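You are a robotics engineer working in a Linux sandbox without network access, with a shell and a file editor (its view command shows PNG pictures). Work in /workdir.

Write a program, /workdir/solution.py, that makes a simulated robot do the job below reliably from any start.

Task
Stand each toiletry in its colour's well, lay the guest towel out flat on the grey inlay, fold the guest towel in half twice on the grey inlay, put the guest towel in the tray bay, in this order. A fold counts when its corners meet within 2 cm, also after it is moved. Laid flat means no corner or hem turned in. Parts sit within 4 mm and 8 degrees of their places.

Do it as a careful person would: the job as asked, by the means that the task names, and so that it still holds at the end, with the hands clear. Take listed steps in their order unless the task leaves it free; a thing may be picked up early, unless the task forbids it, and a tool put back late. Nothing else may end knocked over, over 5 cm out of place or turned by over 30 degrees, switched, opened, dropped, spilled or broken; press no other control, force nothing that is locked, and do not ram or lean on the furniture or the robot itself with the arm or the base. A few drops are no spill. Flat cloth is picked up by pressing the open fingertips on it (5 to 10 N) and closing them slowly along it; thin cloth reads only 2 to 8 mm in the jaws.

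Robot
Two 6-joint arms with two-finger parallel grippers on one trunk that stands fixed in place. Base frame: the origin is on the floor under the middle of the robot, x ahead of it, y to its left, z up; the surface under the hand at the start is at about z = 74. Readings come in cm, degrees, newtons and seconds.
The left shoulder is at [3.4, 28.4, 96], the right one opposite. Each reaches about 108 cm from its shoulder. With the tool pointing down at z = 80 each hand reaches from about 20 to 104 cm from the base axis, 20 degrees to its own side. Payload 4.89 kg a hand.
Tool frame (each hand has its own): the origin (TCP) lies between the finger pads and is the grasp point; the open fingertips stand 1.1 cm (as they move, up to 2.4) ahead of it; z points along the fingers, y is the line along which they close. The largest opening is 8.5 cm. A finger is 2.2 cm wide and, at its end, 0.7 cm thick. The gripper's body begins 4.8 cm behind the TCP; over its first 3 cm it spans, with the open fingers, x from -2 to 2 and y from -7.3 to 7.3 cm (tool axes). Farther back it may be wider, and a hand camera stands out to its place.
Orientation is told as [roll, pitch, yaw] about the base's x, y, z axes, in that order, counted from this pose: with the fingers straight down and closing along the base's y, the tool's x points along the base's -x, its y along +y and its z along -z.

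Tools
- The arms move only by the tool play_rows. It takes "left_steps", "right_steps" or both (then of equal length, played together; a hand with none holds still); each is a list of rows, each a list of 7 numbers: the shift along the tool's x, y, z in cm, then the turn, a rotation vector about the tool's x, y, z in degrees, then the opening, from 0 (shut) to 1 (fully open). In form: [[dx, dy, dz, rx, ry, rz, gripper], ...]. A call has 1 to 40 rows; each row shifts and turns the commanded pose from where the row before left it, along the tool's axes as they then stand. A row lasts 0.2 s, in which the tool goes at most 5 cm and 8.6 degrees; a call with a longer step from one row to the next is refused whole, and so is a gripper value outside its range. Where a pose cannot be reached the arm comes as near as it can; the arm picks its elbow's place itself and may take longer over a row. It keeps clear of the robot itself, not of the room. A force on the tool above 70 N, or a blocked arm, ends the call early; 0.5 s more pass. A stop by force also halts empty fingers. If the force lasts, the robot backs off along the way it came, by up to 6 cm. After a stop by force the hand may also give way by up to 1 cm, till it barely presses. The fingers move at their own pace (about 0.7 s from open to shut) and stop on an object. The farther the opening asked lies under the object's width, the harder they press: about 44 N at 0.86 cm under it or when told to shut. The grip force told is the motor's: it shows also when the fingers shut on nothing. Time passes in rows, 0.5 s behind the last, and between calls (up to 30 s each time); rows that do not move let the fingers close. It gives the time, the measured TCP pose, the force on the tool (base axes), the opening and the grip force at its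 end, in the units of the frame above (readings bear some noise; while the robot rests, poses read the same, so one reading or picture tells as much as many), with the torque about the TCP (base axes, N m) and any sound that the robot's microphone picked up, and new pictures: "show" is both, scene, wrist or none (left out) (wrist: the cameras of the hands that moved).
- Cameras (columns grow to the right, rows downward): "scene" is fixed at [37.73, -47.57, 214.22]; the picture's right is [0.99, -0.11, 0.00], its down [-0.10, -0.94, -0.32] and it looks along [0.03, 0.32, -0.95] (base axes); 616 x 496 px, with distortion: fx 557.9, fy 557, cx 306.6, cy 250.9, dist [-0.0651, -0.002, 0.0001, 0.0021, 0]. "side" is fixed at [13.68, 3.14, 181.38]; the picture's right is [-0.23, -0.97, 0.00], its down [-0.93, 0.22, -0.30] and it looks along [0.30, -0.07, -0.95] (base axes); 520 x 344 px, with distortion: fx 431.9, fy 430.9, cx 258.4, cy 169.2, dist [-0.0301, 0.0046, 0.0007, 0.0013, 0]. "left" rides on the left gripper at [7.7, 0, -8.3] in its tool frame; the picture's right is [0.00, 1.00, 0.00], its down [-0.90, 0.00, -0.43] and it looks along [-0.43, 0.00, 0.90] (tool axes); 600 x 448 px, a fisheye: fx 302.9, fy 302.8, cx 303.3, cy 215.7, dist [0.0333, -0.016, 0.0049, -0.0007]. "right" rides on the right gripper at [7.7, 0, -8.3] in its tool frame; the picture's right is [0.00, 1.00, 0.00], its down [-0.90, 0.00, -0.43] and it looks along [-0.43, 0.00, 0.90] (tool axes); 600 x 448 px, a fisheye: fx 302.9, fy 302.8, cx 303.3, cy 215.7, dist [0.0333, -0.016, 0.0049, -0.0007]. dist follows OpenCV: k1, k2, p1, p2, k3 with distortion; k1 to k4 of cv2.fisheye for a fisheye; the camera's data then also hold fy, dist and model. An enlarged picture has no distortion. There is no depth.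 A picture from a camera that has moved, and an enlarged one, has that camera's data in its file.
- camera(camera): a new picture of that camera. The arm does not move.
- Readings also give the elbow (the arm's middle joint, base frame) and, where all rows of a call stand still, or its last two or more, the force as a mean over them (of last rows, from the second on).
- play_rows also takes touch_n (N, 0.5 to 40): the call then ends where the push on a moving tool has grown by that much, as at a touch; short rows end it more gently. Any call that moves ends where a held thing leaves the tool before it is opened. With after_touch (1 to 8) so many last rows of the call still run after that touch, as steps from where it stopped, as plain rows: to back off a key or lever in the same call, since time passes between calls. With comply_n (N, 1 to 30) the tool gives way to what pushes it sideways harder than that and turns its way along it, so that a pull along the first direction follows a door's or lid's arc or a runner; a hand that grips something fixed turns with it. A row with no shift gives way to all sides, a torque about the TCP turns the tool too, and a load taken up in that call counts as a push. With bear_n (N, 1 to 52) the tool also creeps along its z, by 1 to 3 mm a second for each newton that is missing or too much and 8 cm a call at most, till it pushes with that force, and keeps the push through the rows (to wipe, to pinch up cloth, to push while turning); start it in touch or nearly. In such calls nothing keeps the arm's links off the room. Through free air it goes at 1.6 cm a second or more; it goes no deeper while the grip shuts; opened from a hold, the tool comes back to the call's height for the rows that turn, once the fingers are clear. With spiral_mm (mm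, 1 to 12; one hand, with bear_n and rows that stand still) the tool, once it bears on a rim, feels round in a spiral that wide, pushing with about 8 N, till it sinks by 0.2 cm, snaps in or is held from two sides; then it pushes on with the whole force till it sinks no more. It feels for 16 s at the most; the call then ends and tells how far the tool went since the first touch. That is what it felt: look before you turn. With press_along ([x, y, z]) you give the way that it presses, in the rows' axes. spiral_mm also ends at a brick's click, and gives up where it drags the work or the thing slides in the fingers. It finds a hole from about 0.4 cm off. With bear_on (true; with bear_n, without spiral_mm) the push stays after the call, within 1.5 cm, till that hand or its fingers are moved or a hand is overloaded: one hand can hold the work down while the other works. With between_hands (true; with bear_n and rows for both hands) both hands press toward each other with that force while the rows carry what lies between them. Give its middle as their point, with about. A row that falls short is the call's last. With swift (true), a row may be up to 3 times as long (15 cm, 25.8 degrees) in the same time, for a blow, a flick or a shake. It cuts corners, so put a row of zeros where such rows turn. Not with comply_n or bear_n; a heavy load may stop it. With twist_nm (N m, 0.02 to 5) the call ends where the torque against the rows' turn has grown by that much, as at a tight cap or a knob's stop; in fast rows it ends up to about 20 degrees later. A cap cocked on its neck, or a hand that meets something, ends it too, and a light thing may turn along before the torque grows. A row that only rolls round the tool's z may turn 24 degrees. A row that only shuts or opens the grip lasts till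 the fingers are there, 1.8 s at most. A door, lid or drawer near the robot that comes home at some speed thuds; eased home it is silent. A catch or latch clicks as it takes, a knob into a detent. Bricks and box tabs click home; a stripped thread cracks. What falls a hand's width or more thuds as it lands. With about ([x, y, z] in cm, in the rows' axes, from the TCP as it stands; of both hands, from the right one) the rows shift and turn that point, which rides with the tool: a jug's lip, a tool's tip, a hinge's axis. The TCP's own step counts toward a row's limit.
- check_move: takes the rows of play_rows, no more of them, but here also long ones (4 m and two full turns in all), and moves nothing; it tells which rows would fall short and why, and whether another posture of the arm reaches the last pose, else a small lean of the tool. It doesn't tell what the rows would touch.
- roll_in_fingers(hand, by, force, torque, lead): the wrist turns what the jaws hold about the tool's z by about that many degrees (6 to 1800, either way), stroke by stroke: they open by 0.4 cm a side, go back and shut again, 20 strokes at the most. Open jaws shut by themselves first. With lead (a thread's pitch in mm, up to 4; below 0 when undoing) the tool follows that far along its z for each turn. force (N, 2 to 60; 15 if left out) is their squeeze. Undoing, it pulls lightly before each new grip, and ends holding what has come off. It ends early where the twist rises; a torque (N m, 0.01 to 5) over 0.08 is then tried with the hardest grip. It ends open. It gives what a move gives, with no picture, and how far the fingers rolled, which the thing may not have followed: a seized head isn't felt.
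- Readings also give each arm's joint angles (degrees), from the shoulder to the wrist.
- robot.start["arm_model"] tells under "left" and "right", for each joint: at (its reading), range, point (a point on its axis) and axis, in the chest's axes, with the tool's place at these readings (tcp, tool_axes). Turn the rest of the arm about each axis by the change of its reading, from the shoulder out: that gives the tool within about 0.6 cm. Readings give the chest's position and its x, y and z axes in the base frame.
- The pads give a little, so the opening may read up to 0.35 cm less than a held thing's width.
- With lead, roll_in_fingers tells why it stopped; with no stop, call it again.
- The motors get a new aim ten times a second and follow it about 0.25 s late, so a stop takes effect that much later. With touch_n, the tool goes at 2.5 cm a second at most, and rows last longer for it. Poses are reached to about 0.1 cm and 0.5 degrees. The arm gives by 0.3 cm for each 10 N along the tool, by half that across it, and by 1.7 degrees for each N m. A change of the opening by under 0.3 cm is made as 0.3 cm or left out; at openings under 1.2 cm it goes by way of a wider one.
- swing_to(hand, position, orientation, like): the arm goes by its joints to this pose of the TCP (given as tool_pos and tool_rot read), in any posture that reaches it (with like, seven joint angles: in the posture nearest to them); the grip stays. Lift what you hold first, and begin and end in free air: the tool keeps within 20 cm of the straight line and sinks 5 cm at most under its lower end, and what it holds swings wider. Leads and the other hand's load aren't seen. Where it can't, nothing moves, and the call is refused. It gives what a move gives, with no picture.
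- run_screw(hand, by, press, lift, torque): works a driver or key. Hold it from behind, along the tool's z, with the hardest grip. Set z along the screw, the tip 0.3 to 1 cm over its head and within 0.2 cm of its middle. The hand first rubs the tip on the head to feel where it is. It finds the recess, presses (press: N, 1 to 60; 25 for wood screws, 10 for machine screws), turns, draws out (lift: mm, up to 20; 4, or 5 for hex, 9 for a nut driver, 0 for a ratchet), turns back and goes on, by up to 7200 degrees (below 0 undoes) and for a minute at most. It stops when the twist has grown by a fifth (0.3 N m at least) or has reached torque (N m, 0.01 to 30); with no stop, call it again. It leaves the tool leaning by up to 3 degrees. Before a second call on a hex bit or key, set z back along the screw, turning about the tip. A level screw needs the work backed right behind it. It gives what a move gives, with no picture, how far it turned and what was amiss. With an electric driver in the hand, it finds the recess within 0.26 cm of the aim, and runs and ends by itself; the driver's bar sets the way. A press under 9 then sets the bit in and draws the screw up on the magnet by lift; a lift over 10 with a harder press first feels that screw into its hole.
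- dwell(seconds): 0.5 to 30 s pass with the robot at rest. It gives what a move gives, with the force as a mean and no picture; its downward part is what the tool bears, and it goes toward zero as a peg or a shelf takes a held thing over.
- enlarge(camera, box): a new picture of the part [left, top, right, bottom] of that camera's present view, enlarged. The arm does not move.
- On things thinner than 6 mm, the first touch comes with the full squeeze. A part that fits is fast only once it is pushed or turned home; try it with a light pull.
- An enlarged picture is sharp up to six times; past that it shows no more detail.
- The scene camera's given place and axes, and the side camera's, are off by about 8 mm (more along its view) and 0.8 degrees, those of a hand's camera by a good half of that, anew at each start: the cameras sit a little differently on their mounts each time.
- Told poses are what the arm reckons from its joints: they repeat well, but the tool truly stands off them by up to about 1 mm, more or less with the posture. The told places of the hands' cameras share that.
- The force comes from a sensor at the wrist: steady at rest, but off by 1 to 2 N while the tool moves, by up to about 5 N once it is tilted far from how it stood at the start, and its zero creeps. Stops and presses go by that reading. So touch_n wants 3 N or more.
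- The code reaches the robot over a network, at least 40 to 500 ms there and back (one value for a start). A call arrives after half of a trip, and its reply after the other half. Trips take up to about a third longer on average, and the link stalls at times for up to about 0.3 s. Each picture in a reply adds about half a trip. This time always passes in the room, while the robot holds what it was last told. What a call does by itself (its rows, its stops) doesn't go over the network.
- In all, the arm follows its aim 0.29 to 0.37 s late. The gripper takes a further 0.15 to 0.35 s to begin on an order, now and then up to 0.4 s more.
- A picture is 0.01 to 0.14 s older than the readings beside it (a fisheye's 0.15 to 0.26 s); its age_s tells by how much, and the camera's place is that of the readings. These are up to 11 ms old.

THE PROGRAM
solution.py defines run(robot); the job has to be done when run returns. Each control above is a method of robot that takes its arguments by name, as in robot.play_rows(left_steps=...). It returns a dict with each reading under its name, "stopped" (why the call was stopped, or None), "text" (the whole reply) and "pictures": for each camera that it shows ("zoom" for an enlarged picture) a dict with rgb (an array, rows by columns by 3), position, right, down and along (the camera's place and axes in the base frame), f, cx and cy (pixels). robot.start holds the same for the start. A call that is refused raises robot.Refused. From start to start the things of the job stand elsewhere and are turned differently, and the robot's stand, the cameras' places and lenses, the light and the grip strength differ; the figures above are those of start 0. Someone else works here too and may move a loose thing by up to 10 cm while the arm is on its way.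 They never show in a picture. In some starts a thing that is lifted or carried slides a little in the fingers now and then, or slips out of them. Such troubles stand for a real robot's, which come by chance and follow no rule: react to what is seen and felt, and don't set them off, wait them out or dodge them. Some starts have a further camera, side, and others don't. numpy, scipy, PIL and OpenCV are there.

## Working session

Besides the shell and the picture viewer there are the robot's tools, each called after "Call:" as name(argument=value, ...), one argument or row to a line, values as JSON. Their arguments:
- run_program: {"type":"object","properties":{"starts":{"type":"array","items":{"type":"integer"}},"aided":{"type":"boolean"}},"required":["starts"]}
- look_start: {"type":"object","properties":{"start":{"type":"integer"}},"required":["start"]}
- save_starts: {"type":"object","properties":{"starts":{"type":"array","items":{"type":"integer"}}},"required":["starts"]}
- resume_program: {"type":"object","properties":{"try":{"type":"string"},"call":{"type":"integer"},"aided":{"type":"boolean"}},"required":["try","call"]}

Start 0 reads:
t: 0.0
left_tool_pos: [59.42, 18.13, 101.44]
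left_tool_rot: [0.0, 0.0, 0.0]
left_wrist_force: [0.0, 0.0, 0.0]
left_wrist_torque: [0.0, 0.0, 0.0]
left_grip_width: 8.51
left_finger_force: 0.0
left_joint angles: [10.8, 13.0, 0.0, 94.4, 107.5, 90.0, 10.8]
left_elbow: [15.3, 39.5, 137.4]
right_tool_pos: [51.69, -21.71, 99.08]
right_tool_rot: [0.0, 0.0, 0.1]
right_wrist_force: [0.0, 0.0, 0.0]
right_wrist_torque: [0.0, 0.0, 0.0]
right_grip_width: 8.51
right_finger_force: 0.1
right_joint angles: [8.4, 2.7, 0.0, 110.1, 112.8, 90.0, 8.3]
right_elbow: [7.9, -40.98, 138.49]
chest position: [-0.01, -0.0, 96.0]
chest axes: [[1.0, 0.0, 0.0], [0.0, 1.0, 0.0], [0.0, 0.0, 1.0]]
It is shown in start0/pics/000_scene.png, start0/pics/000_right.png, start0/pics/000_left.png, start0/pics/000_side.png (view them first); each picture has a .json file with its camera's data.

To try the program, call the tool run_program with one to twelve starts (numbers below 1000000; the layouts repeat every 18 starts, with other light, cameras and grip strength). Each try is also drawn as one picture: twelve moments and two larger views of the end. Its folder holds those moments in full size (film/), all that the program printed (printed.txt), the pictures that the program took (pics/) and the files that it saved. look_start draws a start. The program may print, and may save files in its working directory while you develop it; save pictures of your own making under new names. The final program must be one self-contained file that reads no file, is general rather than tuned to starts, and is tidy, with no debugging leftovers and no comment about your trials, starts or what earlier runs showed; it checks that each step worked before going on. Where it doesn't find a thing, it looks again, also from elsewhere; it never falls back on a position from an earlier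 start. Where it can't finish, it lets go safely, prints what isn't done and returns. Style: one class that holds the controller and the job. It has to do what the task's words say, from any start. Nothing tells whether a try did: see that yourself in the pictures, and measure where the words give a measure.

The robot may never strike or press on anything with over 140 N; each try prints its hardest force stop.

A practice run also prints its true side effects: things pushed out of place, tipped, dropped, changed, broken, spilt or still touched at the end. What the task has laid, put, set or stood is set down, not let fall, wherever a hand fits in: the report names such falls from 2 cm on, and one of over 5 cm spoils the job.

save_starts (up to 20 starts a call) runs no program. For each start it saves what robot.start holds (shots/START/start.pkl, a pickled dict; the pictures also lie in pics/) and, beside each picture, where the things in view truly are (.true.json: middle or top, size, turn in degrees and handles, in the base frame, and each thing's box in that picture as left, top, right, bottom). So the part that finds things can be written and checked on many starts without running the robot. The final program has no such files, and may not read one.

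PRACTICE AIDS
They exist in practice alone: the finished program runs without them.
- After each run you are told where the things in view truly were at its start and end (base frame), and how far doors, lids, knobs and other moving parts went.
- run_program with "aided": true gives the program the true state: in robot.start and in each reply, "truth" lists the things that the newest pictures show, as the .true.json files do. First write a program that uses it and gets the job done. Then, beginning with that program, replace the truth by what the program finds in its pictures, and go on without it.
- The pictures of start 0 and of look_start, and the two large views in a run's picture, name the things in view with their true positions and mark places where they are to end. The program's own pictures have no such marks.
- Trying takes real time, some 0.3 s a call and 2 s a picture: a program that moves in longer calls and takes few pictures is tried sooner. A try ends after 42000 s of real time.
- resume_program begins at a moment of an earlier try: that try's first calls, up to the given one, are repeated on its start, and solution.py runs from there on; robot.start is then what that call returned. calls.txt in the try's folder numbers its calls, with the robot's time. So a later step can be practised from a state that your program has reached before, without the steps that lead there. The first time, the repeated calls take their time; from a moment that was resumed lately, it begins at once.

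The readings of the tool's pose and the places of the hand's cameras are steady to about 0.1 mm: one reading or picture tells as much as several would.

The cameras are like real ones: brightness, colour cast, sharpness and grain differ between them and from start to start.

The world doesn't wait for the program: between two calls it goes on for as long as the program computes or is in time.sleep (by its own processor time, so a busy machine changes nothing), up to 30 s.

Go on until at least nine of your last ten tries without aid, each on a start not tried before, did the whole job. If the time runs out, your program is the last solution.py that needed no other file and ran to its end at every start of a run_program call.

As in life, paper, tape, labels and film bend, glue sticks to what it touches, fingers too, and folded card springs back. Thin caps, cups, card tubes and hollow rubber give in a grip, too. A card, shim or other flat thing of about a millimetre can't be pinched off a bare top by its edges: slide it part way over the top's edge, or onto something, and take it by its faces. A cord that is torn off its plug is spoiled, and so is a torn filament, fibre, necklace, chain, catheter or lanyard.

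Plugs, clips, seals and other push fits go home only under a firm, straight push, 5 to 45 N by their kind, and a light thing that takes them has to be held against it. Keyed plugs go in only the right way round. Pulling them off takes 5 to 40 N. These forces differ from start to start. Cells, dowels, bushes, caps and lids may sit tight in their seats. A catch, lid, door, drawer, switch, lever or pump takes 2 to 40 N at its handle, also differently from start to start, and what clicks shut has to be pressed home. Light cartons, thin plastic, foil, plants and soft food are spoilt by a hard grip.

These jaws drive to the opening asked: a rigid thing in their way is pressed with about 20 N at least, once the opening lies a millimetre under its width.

```bash
cd /workdir; ls -laR . | head -60; nproc; free -g; python3 -c "import sys, numpy, scipy, cv2; print(sys.version, numpy.__version__, scipy.__version__, cv2.__version__)"
```

```text
.:
total 16
drwxr-xr-x  4 agent agent 4096 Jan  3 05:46 .
drwxr-xr-x 22 root  root  4096 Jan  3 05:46 ..
drwxr-xr-x  2 agent agent 4096 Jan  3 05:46 pics
drwxr-xr-x  3 agent agent 4096 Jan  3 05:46 start0

./pics:
total 8
drwxr-xr-x 2 agent agent 4096 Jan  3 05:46 .
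drwxr-xr-x 4 agent agent 4096 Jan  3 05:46 ..

./start0:
total 12
drwxr-xr-x 3 agent agent 4096 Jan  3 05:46 .
drwxr-xr-x 4 agent agent 4096 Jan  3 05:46 ..
drwxr-xr-x 2 agent agent 4096 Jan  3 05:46 pics

./start0/pics:
total 1464
drwxr-xr-x 2 agent agent   4096 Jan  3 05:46 .
drwxr-xr-x 3 agent agent   4096 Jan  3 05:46 ..
-rw-r--r-- 1 agent agent    271 Jan  1  1970 000_left.json
-rw-r--r-- 1 agent agent 400158 Jan  1  1970 000_left.png
-rw-r--r-- 1 agent agent    270 Jan  1  1970 000_right.json
-rw-r--r-- 1 agent agent 321788 Jan  1  1970 000_right.png
-rw-r--r-- 1 agent agent    275 Jan  1  1970 000_scene.json
-rw-r--r-- 1 agent agent 475292 Jan  1  1970 000_scene.png
-rw-r--r-- 1 agent agent    274 Jan  1  1970 000_side.json
-rw-r--r-- 1 agent agent 266447 Jan  1  1970 000_side.png
2
               total        used        free      shared  buff/cache   available
Mem:               3           0           3           0           0           3
Swap:              0           0           0
3.13.15 (main, Aug  5 2026, 12:25:43) [GCC 15.3.0] 2.3.5 1.16.1 4.12.0
```

View /workdir/start0/pics/000_scene.png

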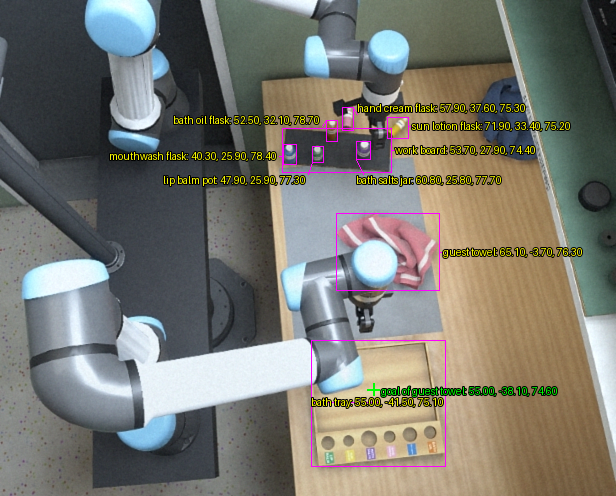

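View /workdir/start0/pics/000_side.png

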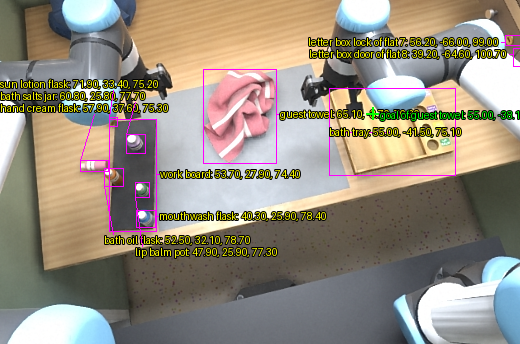

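View /workdir/start0/pics/000_left.png

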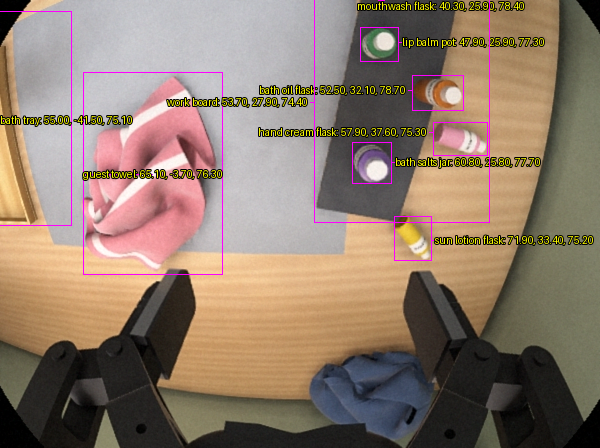

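View /workdir/start0/pics/000_right.png

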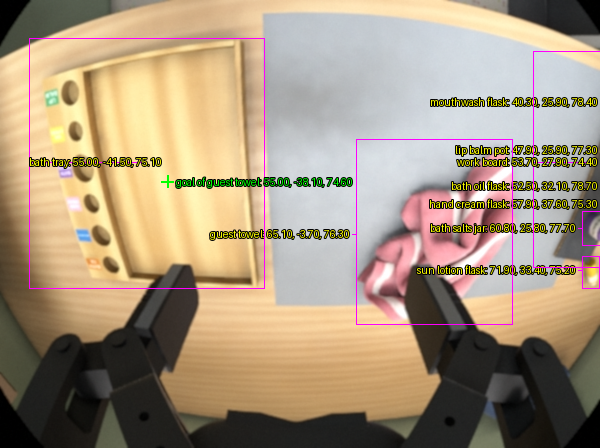

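Call:
save_starts(
  starts=[0,1,2,3,4,5,6,7,8,9,10,11,12,13,14,15,16,17],
)

```text
shots/0: start.pkl, pics/000_scene.true.json, pics/000_right.true.json, pics/000_left.true.json, pics/000_side.true.json
shots/1: start.pkl, pics/000_scene.true.json, pics/000_right.true.json, pics/000_left.true.json, pics/000_side.true.json
shots/2: start.pkl, pics/000_scene.true.json, pics/000_right.true.json, pics/000_left.true.json
shots/3: start.pkl, pics/000_scene.true.json, pics/000_right.true.json, pics/000_left.true.json, pics/000_side.true.json
shots/4: start.pkl, pics/000_scene.true.json, pics/000_right.true.json, pics/000_left.true.json, pics/000_side.true.json
shots/5: start.pkl, pics/000_scene.true.json, pics/000_right.true.json, pics/000_left.true.json, pics/000_side.true.json
shots/6: start.pkl, pics/000_scene.true.json, pics/000_right.true.json, pics/000_left.true.json, pics/000_side.true.json
shots/7: start.pkl, pics/000_scene.true.json, pics/000_right.true.json, pics/000_left.true.json, pics/000_side.true.json
shots/8: start.pkl, pics/000_scene.true.json, pics/000_right.true.json, pics/000_left.true.json, pics/000_side.true.json
shots/9: start.pkl, pics/000_scene.true.json, pics/000_right.true.json, pics/000_left.true.json, pics/000_side.true.json
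shots/10: start.pkl, pics/000_scene.true.json, pics/000_right.true.json, pics/000_left.true.json, pics/000_side.true.json
shots/11: start.pkl, pics/000_scene.true.json, pics/000_right.true.json, pics/000_left.true.json, pics/000_side.true.json
shots/12: start.pkl, pics/000_scene.true.json, pics/000_right.true.json, pics/000_left.true.json, pics/000_side.true.json
shots/13: start.pkl, pics/000_scene.true.json, pics/000_right.true.json, pics/000_left.true.json, pics/000_side.true.json
shots/14: start.pkl, pics/000_scene.true.json, pics/000_right.true.json, pics/000_left.true.json, pics/000_side.true.json
shots/15: start.pkl, pics/000_scene.true.json, pics/000_right.true.json, pics/000_left.true.json, pics/000_side.true.json
shots/16: start.pkl, pics/000_scene.true.json, pics/000_right.true.json, pics/000_left.true.json, pics/000_side.true.json
shots/17: start.pkl, pics/000_scene.true.json, pics/000_right.true.json, pics/000_left.true.json, pics/000_side.true.json
```

```bash
cd /workdir; cat start0/pics/*.json; ls -R shots | head -40
```

```text
{"position": [51.77, 18.09, 109.68], "right": [-0.0006, 1.0, -0.0015], "down": [0.9027, 0.0012, 0.4304], "along": [0.4304, -0.0011, -0.9027], "f": 302.9, "cx": 303.3, "cy": 215.7, "fy": 302.8, "dist": [0.0333, -0.016, 0.0049, -0.0007], "model": "fisheye", "age_s": 0.193}{"position": [44.05, -21.75, 107.35], "right": [-0.002, 1.0, -0.0009], "down": [0.9025, 0.0021, 0.4307], "along": [0.4307, 0.0001, -0.9025], "f": 302.9, "cx": 303.3, "cy": 215.7, "fy": 302.8, "dist": [0.0333, -0.016, 0.0049, -0.0007], "model": "fisheye", "age_s": 0.171}{"position": [37.73, -47.57, 214.22], "right": [0.9941, -0.1089, 0.0], "down": [-0.1032, -0.9419, -0.3197], "along": [0.0348, 0.3178, -0.9475], "f": 557.9, "cx": 306.6, "cy": 250.9, "fy": 557.0, "dist":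 [-0.0651, -0.002, 0.0001, 0.0021, 0], "model": "radial", "age_s": 0.126}{"position": [13.68, 3.14, 181.38], "right": [-0.2285, -0.9735, 0.0], "down": [-0.9276, 0.2177, -0.3036], "along": [0.2955, -0.0694, -0.9528], "f": 431.9, "cx": 258.4, "cy": 169.2, "fy": 430.9, "dist": [-0.0301, 0.0046, 0.0007, 0.0013, 0], "model": "radial", "age_s": 0.102}shots:
0
1
10
11
12
13
14
15
16
17
2
3
4
5
6
7
8
9

shots/0:
pics
start.pkl

shots/0/pics:
000_left.json
000_left.png
000_left.true.json
000_right.json
000_right.png
000_right.true.json
000_scene.json
000_scene.png
000_scene.true.json
000_side.json
000_side.png
000_side.true.json

shots/1:
pics
```

```bash
cd /workdir; cat shots/0/pics/000_scene.true.json; echo; python3 -c "
import pickle
d=pickle.load(open('shots/0/start.pkl','rb'))
for k,v in d.items():
    if k=='pictures':
        for c,p in v.items(): print(c,{a:(b if a!='rgb' else b.shape) for a,b in p.items()})
    else: print(k,':',v)
"
```

```text
{"time_s": 0.0, "things": [{"name": "bath oil flask", "centre": [52.5, 32.1, 78.7], "size": [2.8, 2.8, 7.6], "yaw": 101.0, "tilt": 0, "foot_top_z": [74.9, 82.5], "box": [326, 120, 337, 141]}, {"name": "mouthwash flask", "centre": [40.3, 25.9, 78.4], "size": [3.2, 3.2, 7.0], "yaw": -7.0, "tilt": 0, "foot_top_z": [74.9, 81.9], "box": [283, 144, 296, 164]}, {"name": "hand cream flask", "centre": [57.9, 37.6, 75.3], "size": [2.6, 2.6, 6.8], "yaw": 169.0, "tilt": 90, "foot_top_z": [73.5, 77.1], "box": [342, 107, 353, 130]}, {"name": "bath salts jar", "centre": [60.8, 25.8, 77.7], "size": [3.6, 3.6, 5.6], "yaw": -121.0, "tilt": 0, "foot_top_z": [74.9, 80.5], "box": [356, 141, 370, 159]}, {"name": "sun lotion flask", "centre": [71.9, 33.4, 75.2], "size": [2.4, 2.4, 7.2], "yaw": -48.0, "tilt": 90, "foot_top_z": [73.5, 76.8], "box": [387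, 117, 408, 138]}, {"name": "lip balm pot", "centre": [47.9, 25.9, 77.3], "size": [3.0, 3.0, 4.8], "yaw": -119.0, "tilt": 0, "foot_top_z": [74.9, 79.7], "box": [312, 146, 323, 162]}, {"name": "guest towel", "centre": [65.1, -3.7, 76.3], "corners": [[59.2, 7.0, 74.3], [50.8, 3.0, 74.3], [70.0, -14.5, 74.3], [77.1, -3.4, 76.0]], "top_z": 80.9, "own_corners": [[61.4, -2.0, 74.3], [70.0, -14.5, 74.3], [75.3, -4.3, 74.3], [50.8, 3.0, 74.3]], "lies_open": 0.27, "box": [336, 213, 439, 290]}, {"name": "grey inlay", "top": [56.0, -1.0, 74.0], "size": [50.0, 38.0], "yaw": -90.0}, {"name": "tray bay", "top": [55.0, -38.1, 74.6], "size": [18.8, 28.6], "yaw": -90.0}, {"name": "work board", "centre": [53.7, 27.9, 74.4], "size": [11.0, 30.0, 0.9], "yaw": -100.0, "tilt": 0, "foot_top_z": [74.0, 74.9], "box": [282, 128, 391, 172]}, {"name": "bath tray", "centre": [55.0, -41.5, 75.1], "size": [27.0, 30.0, 2.2], "yaw": -90.0, "tilt": 0, "foot_top_z": [74.0, 76.2], "box": [311, 340, 445, 466]}, {"name": "letter box lock of flat 7", "centre": [56.2, -66.0, 99.0], "handles": [[56.4, -64.2, 99.0]], "moves": "turns", "axis": [0.0, -1.0, 0.0], "pivot": [56.4, -64.5, 99.0], "now": 0.0, "shut_open": [0.0, 90.0]}, {"name": "letter box door of flat 8", "centre": [39.2, -64.6, 100.7], "handles": [[36.9, -62.7, 99.0]], "moves": "turns", "axis": [0.0, 0.0, -1.0], "pivot": [52.5, -64.5, 95.4], "now": 0.0, "shut_open": [0.0, 88.0]}]}
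stopped : None
text : t: 0.0
left_tool_pos: [59.42, 18.13, 101.44]
left_tool_rot: [0.0, 0.0, 0.0]
left_wrist_force: [0.0, 0.0, 0.0]
left_wrist_torque: [0.0, 0.0, 0.0]
left_grip_width: 8.51
left_finger_force: 0.0
left_joint angles: [10.8, 13.0, 0.0, 94.4, 107.5, 90.0, 10.8]
left_elbow: [15.3, 39.5, 137.4]
right_tool_pos: [51.69, -21.71, 99.08]
right_tool_rot: [0.0, 0.0, 0.1]
right_wrist_force: [0.0, 0.0, 0.0]
right_wrist_torque: [0.0, 0.0, 0.0]
right_grip_width: 8.51
right_finger_force: 0.1
right_joint angles: [8.4, 2.7, 0.0, 110.1, 112.8, 90.0, 8.3]
right_elbow: [7.9, -40.98, 138.49]
chest position: [-0.01, -0.0, 96.0]
chest axes: [[1.0, 0.0, 0.0], [0.0, 1.0, 0.0], [0.0, 0.0, 1.0]]
t : 0.0
left_tool_pos : [59.42, 18.13, 101.44]
left_tool_rot : [0.0, 0.0, 0.0]
left_wrist_force : [0.0, 0.0, 0.0]
left_wrist_torque : [0.0, 0.0, 0.0]
left_grip_width : 8.51
left_finger_force : 0.0
left_joint angles : [10.8, 13.0, 0.0, 94.4, 107.5, 90.0, 10.8]
left_elbow : [15.3, 39.5, 137.4]
right_tool_pos : [51.69, -21.71, 99.08]
right_tool_rot : [0.0, 0.0, 0.1]
right_wrist_force : [0.0, 0.0, 0.0]
right_wrist_torque : [0.0, 0.0, 0.0]
right_grip_width : 8.51
right_finger_force : 0.1
right_joint angles : [8.4, 2.7, 0.0, 110.1, 112.8, 90.0, 8.3]
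right_elbow : [7.9, -40.98, 138.49]
chest position : [-0.01, -0.0, 96.0]
chest axes : [[1.0, 0.0, 0.0], [0.0, 1.0, 0.0], [0.0, 0.0, 1.0]]
scene {'position': array([ 37.73, -47.57, 214.22]), 'right': array([ 0.9941, -0.1089,  0.    ]), 'down': array([-0.1032, -0.9419, -0.3197]), 'along': array([ 0.0348,  0.3178, -0.9475]), 'f': 557.9, 'cx': 306.6, 'cy': 250.9, 'fy': 557.0, 'dist': array([-0.0651, -0.002 ,  0.0001,  0.0021,  0.    ]), 'model': 'radial', 'age_s': 0.126, 'rgb': (496, 616, 3)}
right {'position': array([ 44.05, -21.75, 107.35]), 'right': array([-2.e-03,  1.e+00, -9.e-04]), 'down': array([0.9025, 0.0021, 0.4307]), 'along': array([ 4.307e-01,  1.000e-04, -9.025e-01]), 'f': 302.9, 'cx': 303.3, 'cy': 215.7, 'fy': 302.8, 'dist': array([ 0.0333, -0.016 ,  0.0049, -0.0007]), 'model': 'fisheye', 'age_s': 0.171, 'rgb': (448, 600, 3)}
left {'position': array([ 51.77,  18.09, 109.68]), 'right': array([-6.0e-04,  1.0e+00, -1.5e-03]), 'down': array([0.9027, 0.0012, 0.4304]), 'along': array([ 0.4304, -0.0011, -0.9027]), 'f': 302.9, 'cx': 303.3, 'cy': 215.7, 'fy': 302.8, 'dist': array([ 0.0333, -0.016 ,  0.0049, -0.0007]), 'model': 'fisheye', 'age_s': 0.193, 'rgb': (448, 600, 3)}
side {'position': array([ 13.68,   3.14, 181.38]), 'right': array([-0.2285, -0.9735,  0.    ]), 'down': array([-0.9276,  0.2177, -0.3036]), 'along': array([ 0.2955, -0.0694, -0.9528]), 'f': 431.9, 'cx': 258.4, 'cy': 169.2, 'fy': 430.9, 'dist': array([-0.0301,  0.0046,  0.0007,  0.0013,  0.    ]), 'model': 'radial', 'age_s': 0.102, 'rgb': (344, 520, 3)}
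arm_model : {'left': {'at': [10.83, 13.0, 0.0, 94.45, 107.45, 89.99, 10.82], 'range': [[-170.0, 170.0], [-95.0, 112.0], [0.0, 0.0], [2.0, 164.0], [-66.0, 273.0], [-170.0, 170.0], [-175.0, 175.0]], 'point': [[6.0, 42.0, 0.0], [3.41, 28.45, 0.0], [3.41, 28.45, 0.0], [15.26, 39.51, 41.41], [51.99, 32.49, 29.65], [49.6, 20.01, 29.65], [59.43, 18.13, 19.65]], 'axis': [[0.0, 0.0, -1.0], [0.1879, 0.9822, 0.0], [0.0, 0.0, 0.0], [0.1879, 0.9822, 0.0], [-0.1879, -0.9822, 0.0], [0.9822, -0.1879, 0.0], [0.0, 0.0001, 1.0]], 'slides': [False, False, False, False, False, False, False], 'tcp': [59.42, 18.13, 5.45], 'tool_axes': [[-1.0, 0.0003, 0.0], [0.0003, 1.0, -0.0001], [0.0, -0.0001, -1.0]]}, 'right': {'at': [8.4, 2.71, 0.0, 110.07, 112.8, 89.96, 8.34], 'range': [[-170.0, 170.0], [-95.0, 112.0], [0.0, 0.0], [2.0, 164.0], [-66.0, 273.0], [-170.0, 170.0], [-175.0, 175.0]], 'point': [[6.0, -42.0, 0.0], [3.98, -28.35, 0.0], [3.98, -28.35, 0.0], [7.89, -41.01, 42.45], [43.64, -35.74, 27.27], [41.79, -23.17, 27.27], [51.68, -21.7, 17.28]], 'axis': [[0.0, 0.0, 1.0], [-0.1461, 0.9893, 0.0], [0.0, 0.0, 0.0], [-0.1461, 0.9893, 0.0], [0.1461, -0.9893, 0.0], [-0.9893, -0.1461, -0.0003], [0.0002, 0.0007, -1.0]], 'slides': [False, False, False, False, False, False, False], 'tcp': [51.68, -21.69, 3.07], 'tool_axes': [[-1.0, -0.0011, -0.0002], [-0.0011, 1.0, 0.0007], [0.0002, 0.0007, -1.0]]}}
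```

```bash
cd /workdir; mkdir -p dev view; cat > dev/mont.py <<'E'
import sys,cv2,numpy as np
def mont(ims,cols,out,scale=1.0,labels=None):
    ims=[cv2.imread(i) if isinstance(i,str) else i for i in ims]
    ims=[cv2.resize(i,None,fx=scale,fy=scale,interpolation=cv2.INTER_AREA if scale<1 else cv2.INTER_CUBIC) for i in ims]
    h=max(i.shape[0] for i in ims); w=max(i.shape[1] for i in ims)
    rows=(len(ims)+cols-1)//cols
    M=np.zeros((rows*h,cols*w,3),np.uint8)
    for k,i in enumerate(ims):
        if i.ndim==2: i=cv2.cvtColor(i,cv2.COLOR_GRAY2BGR)
        i=i.copy()
        if labels:
            cv2.putText(i,str(labels[k]),(4,16),0,0.55,(0,0,0),3);cv2.putText(i,str(labels[k]),(4,16),0,0.55,(0,255,255),1)
        M[k//cols*h:k//cols*h+i.shape[0],k%cols*w:k%cols*w+i.shape[1]]=i
    cv2.imwrite(out,M)
if __name__=='__main__':
    out,cols,scale=sys.argv[1],int(sys.argv[2]),float(sys.argv[3])
    fs=sys.argv[4:]
    mont(fs,cols,out,scale,['/'.join(f.split('/')[-3:]).replace('pics/','').replace('.png','').replace('.jpg','') for f in fs])
E
python3 dev/mont.py view/a.jpg 3 1 shots/{0,1,2,3,4,5,6,7,8}/pics/000_scene.png; python3 dev/mont.py view/b.jpg 3 1 shots/{9,10,11,12,13,14,15,16,17}/pics/000_scene.png
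```

```text
(no output)
```

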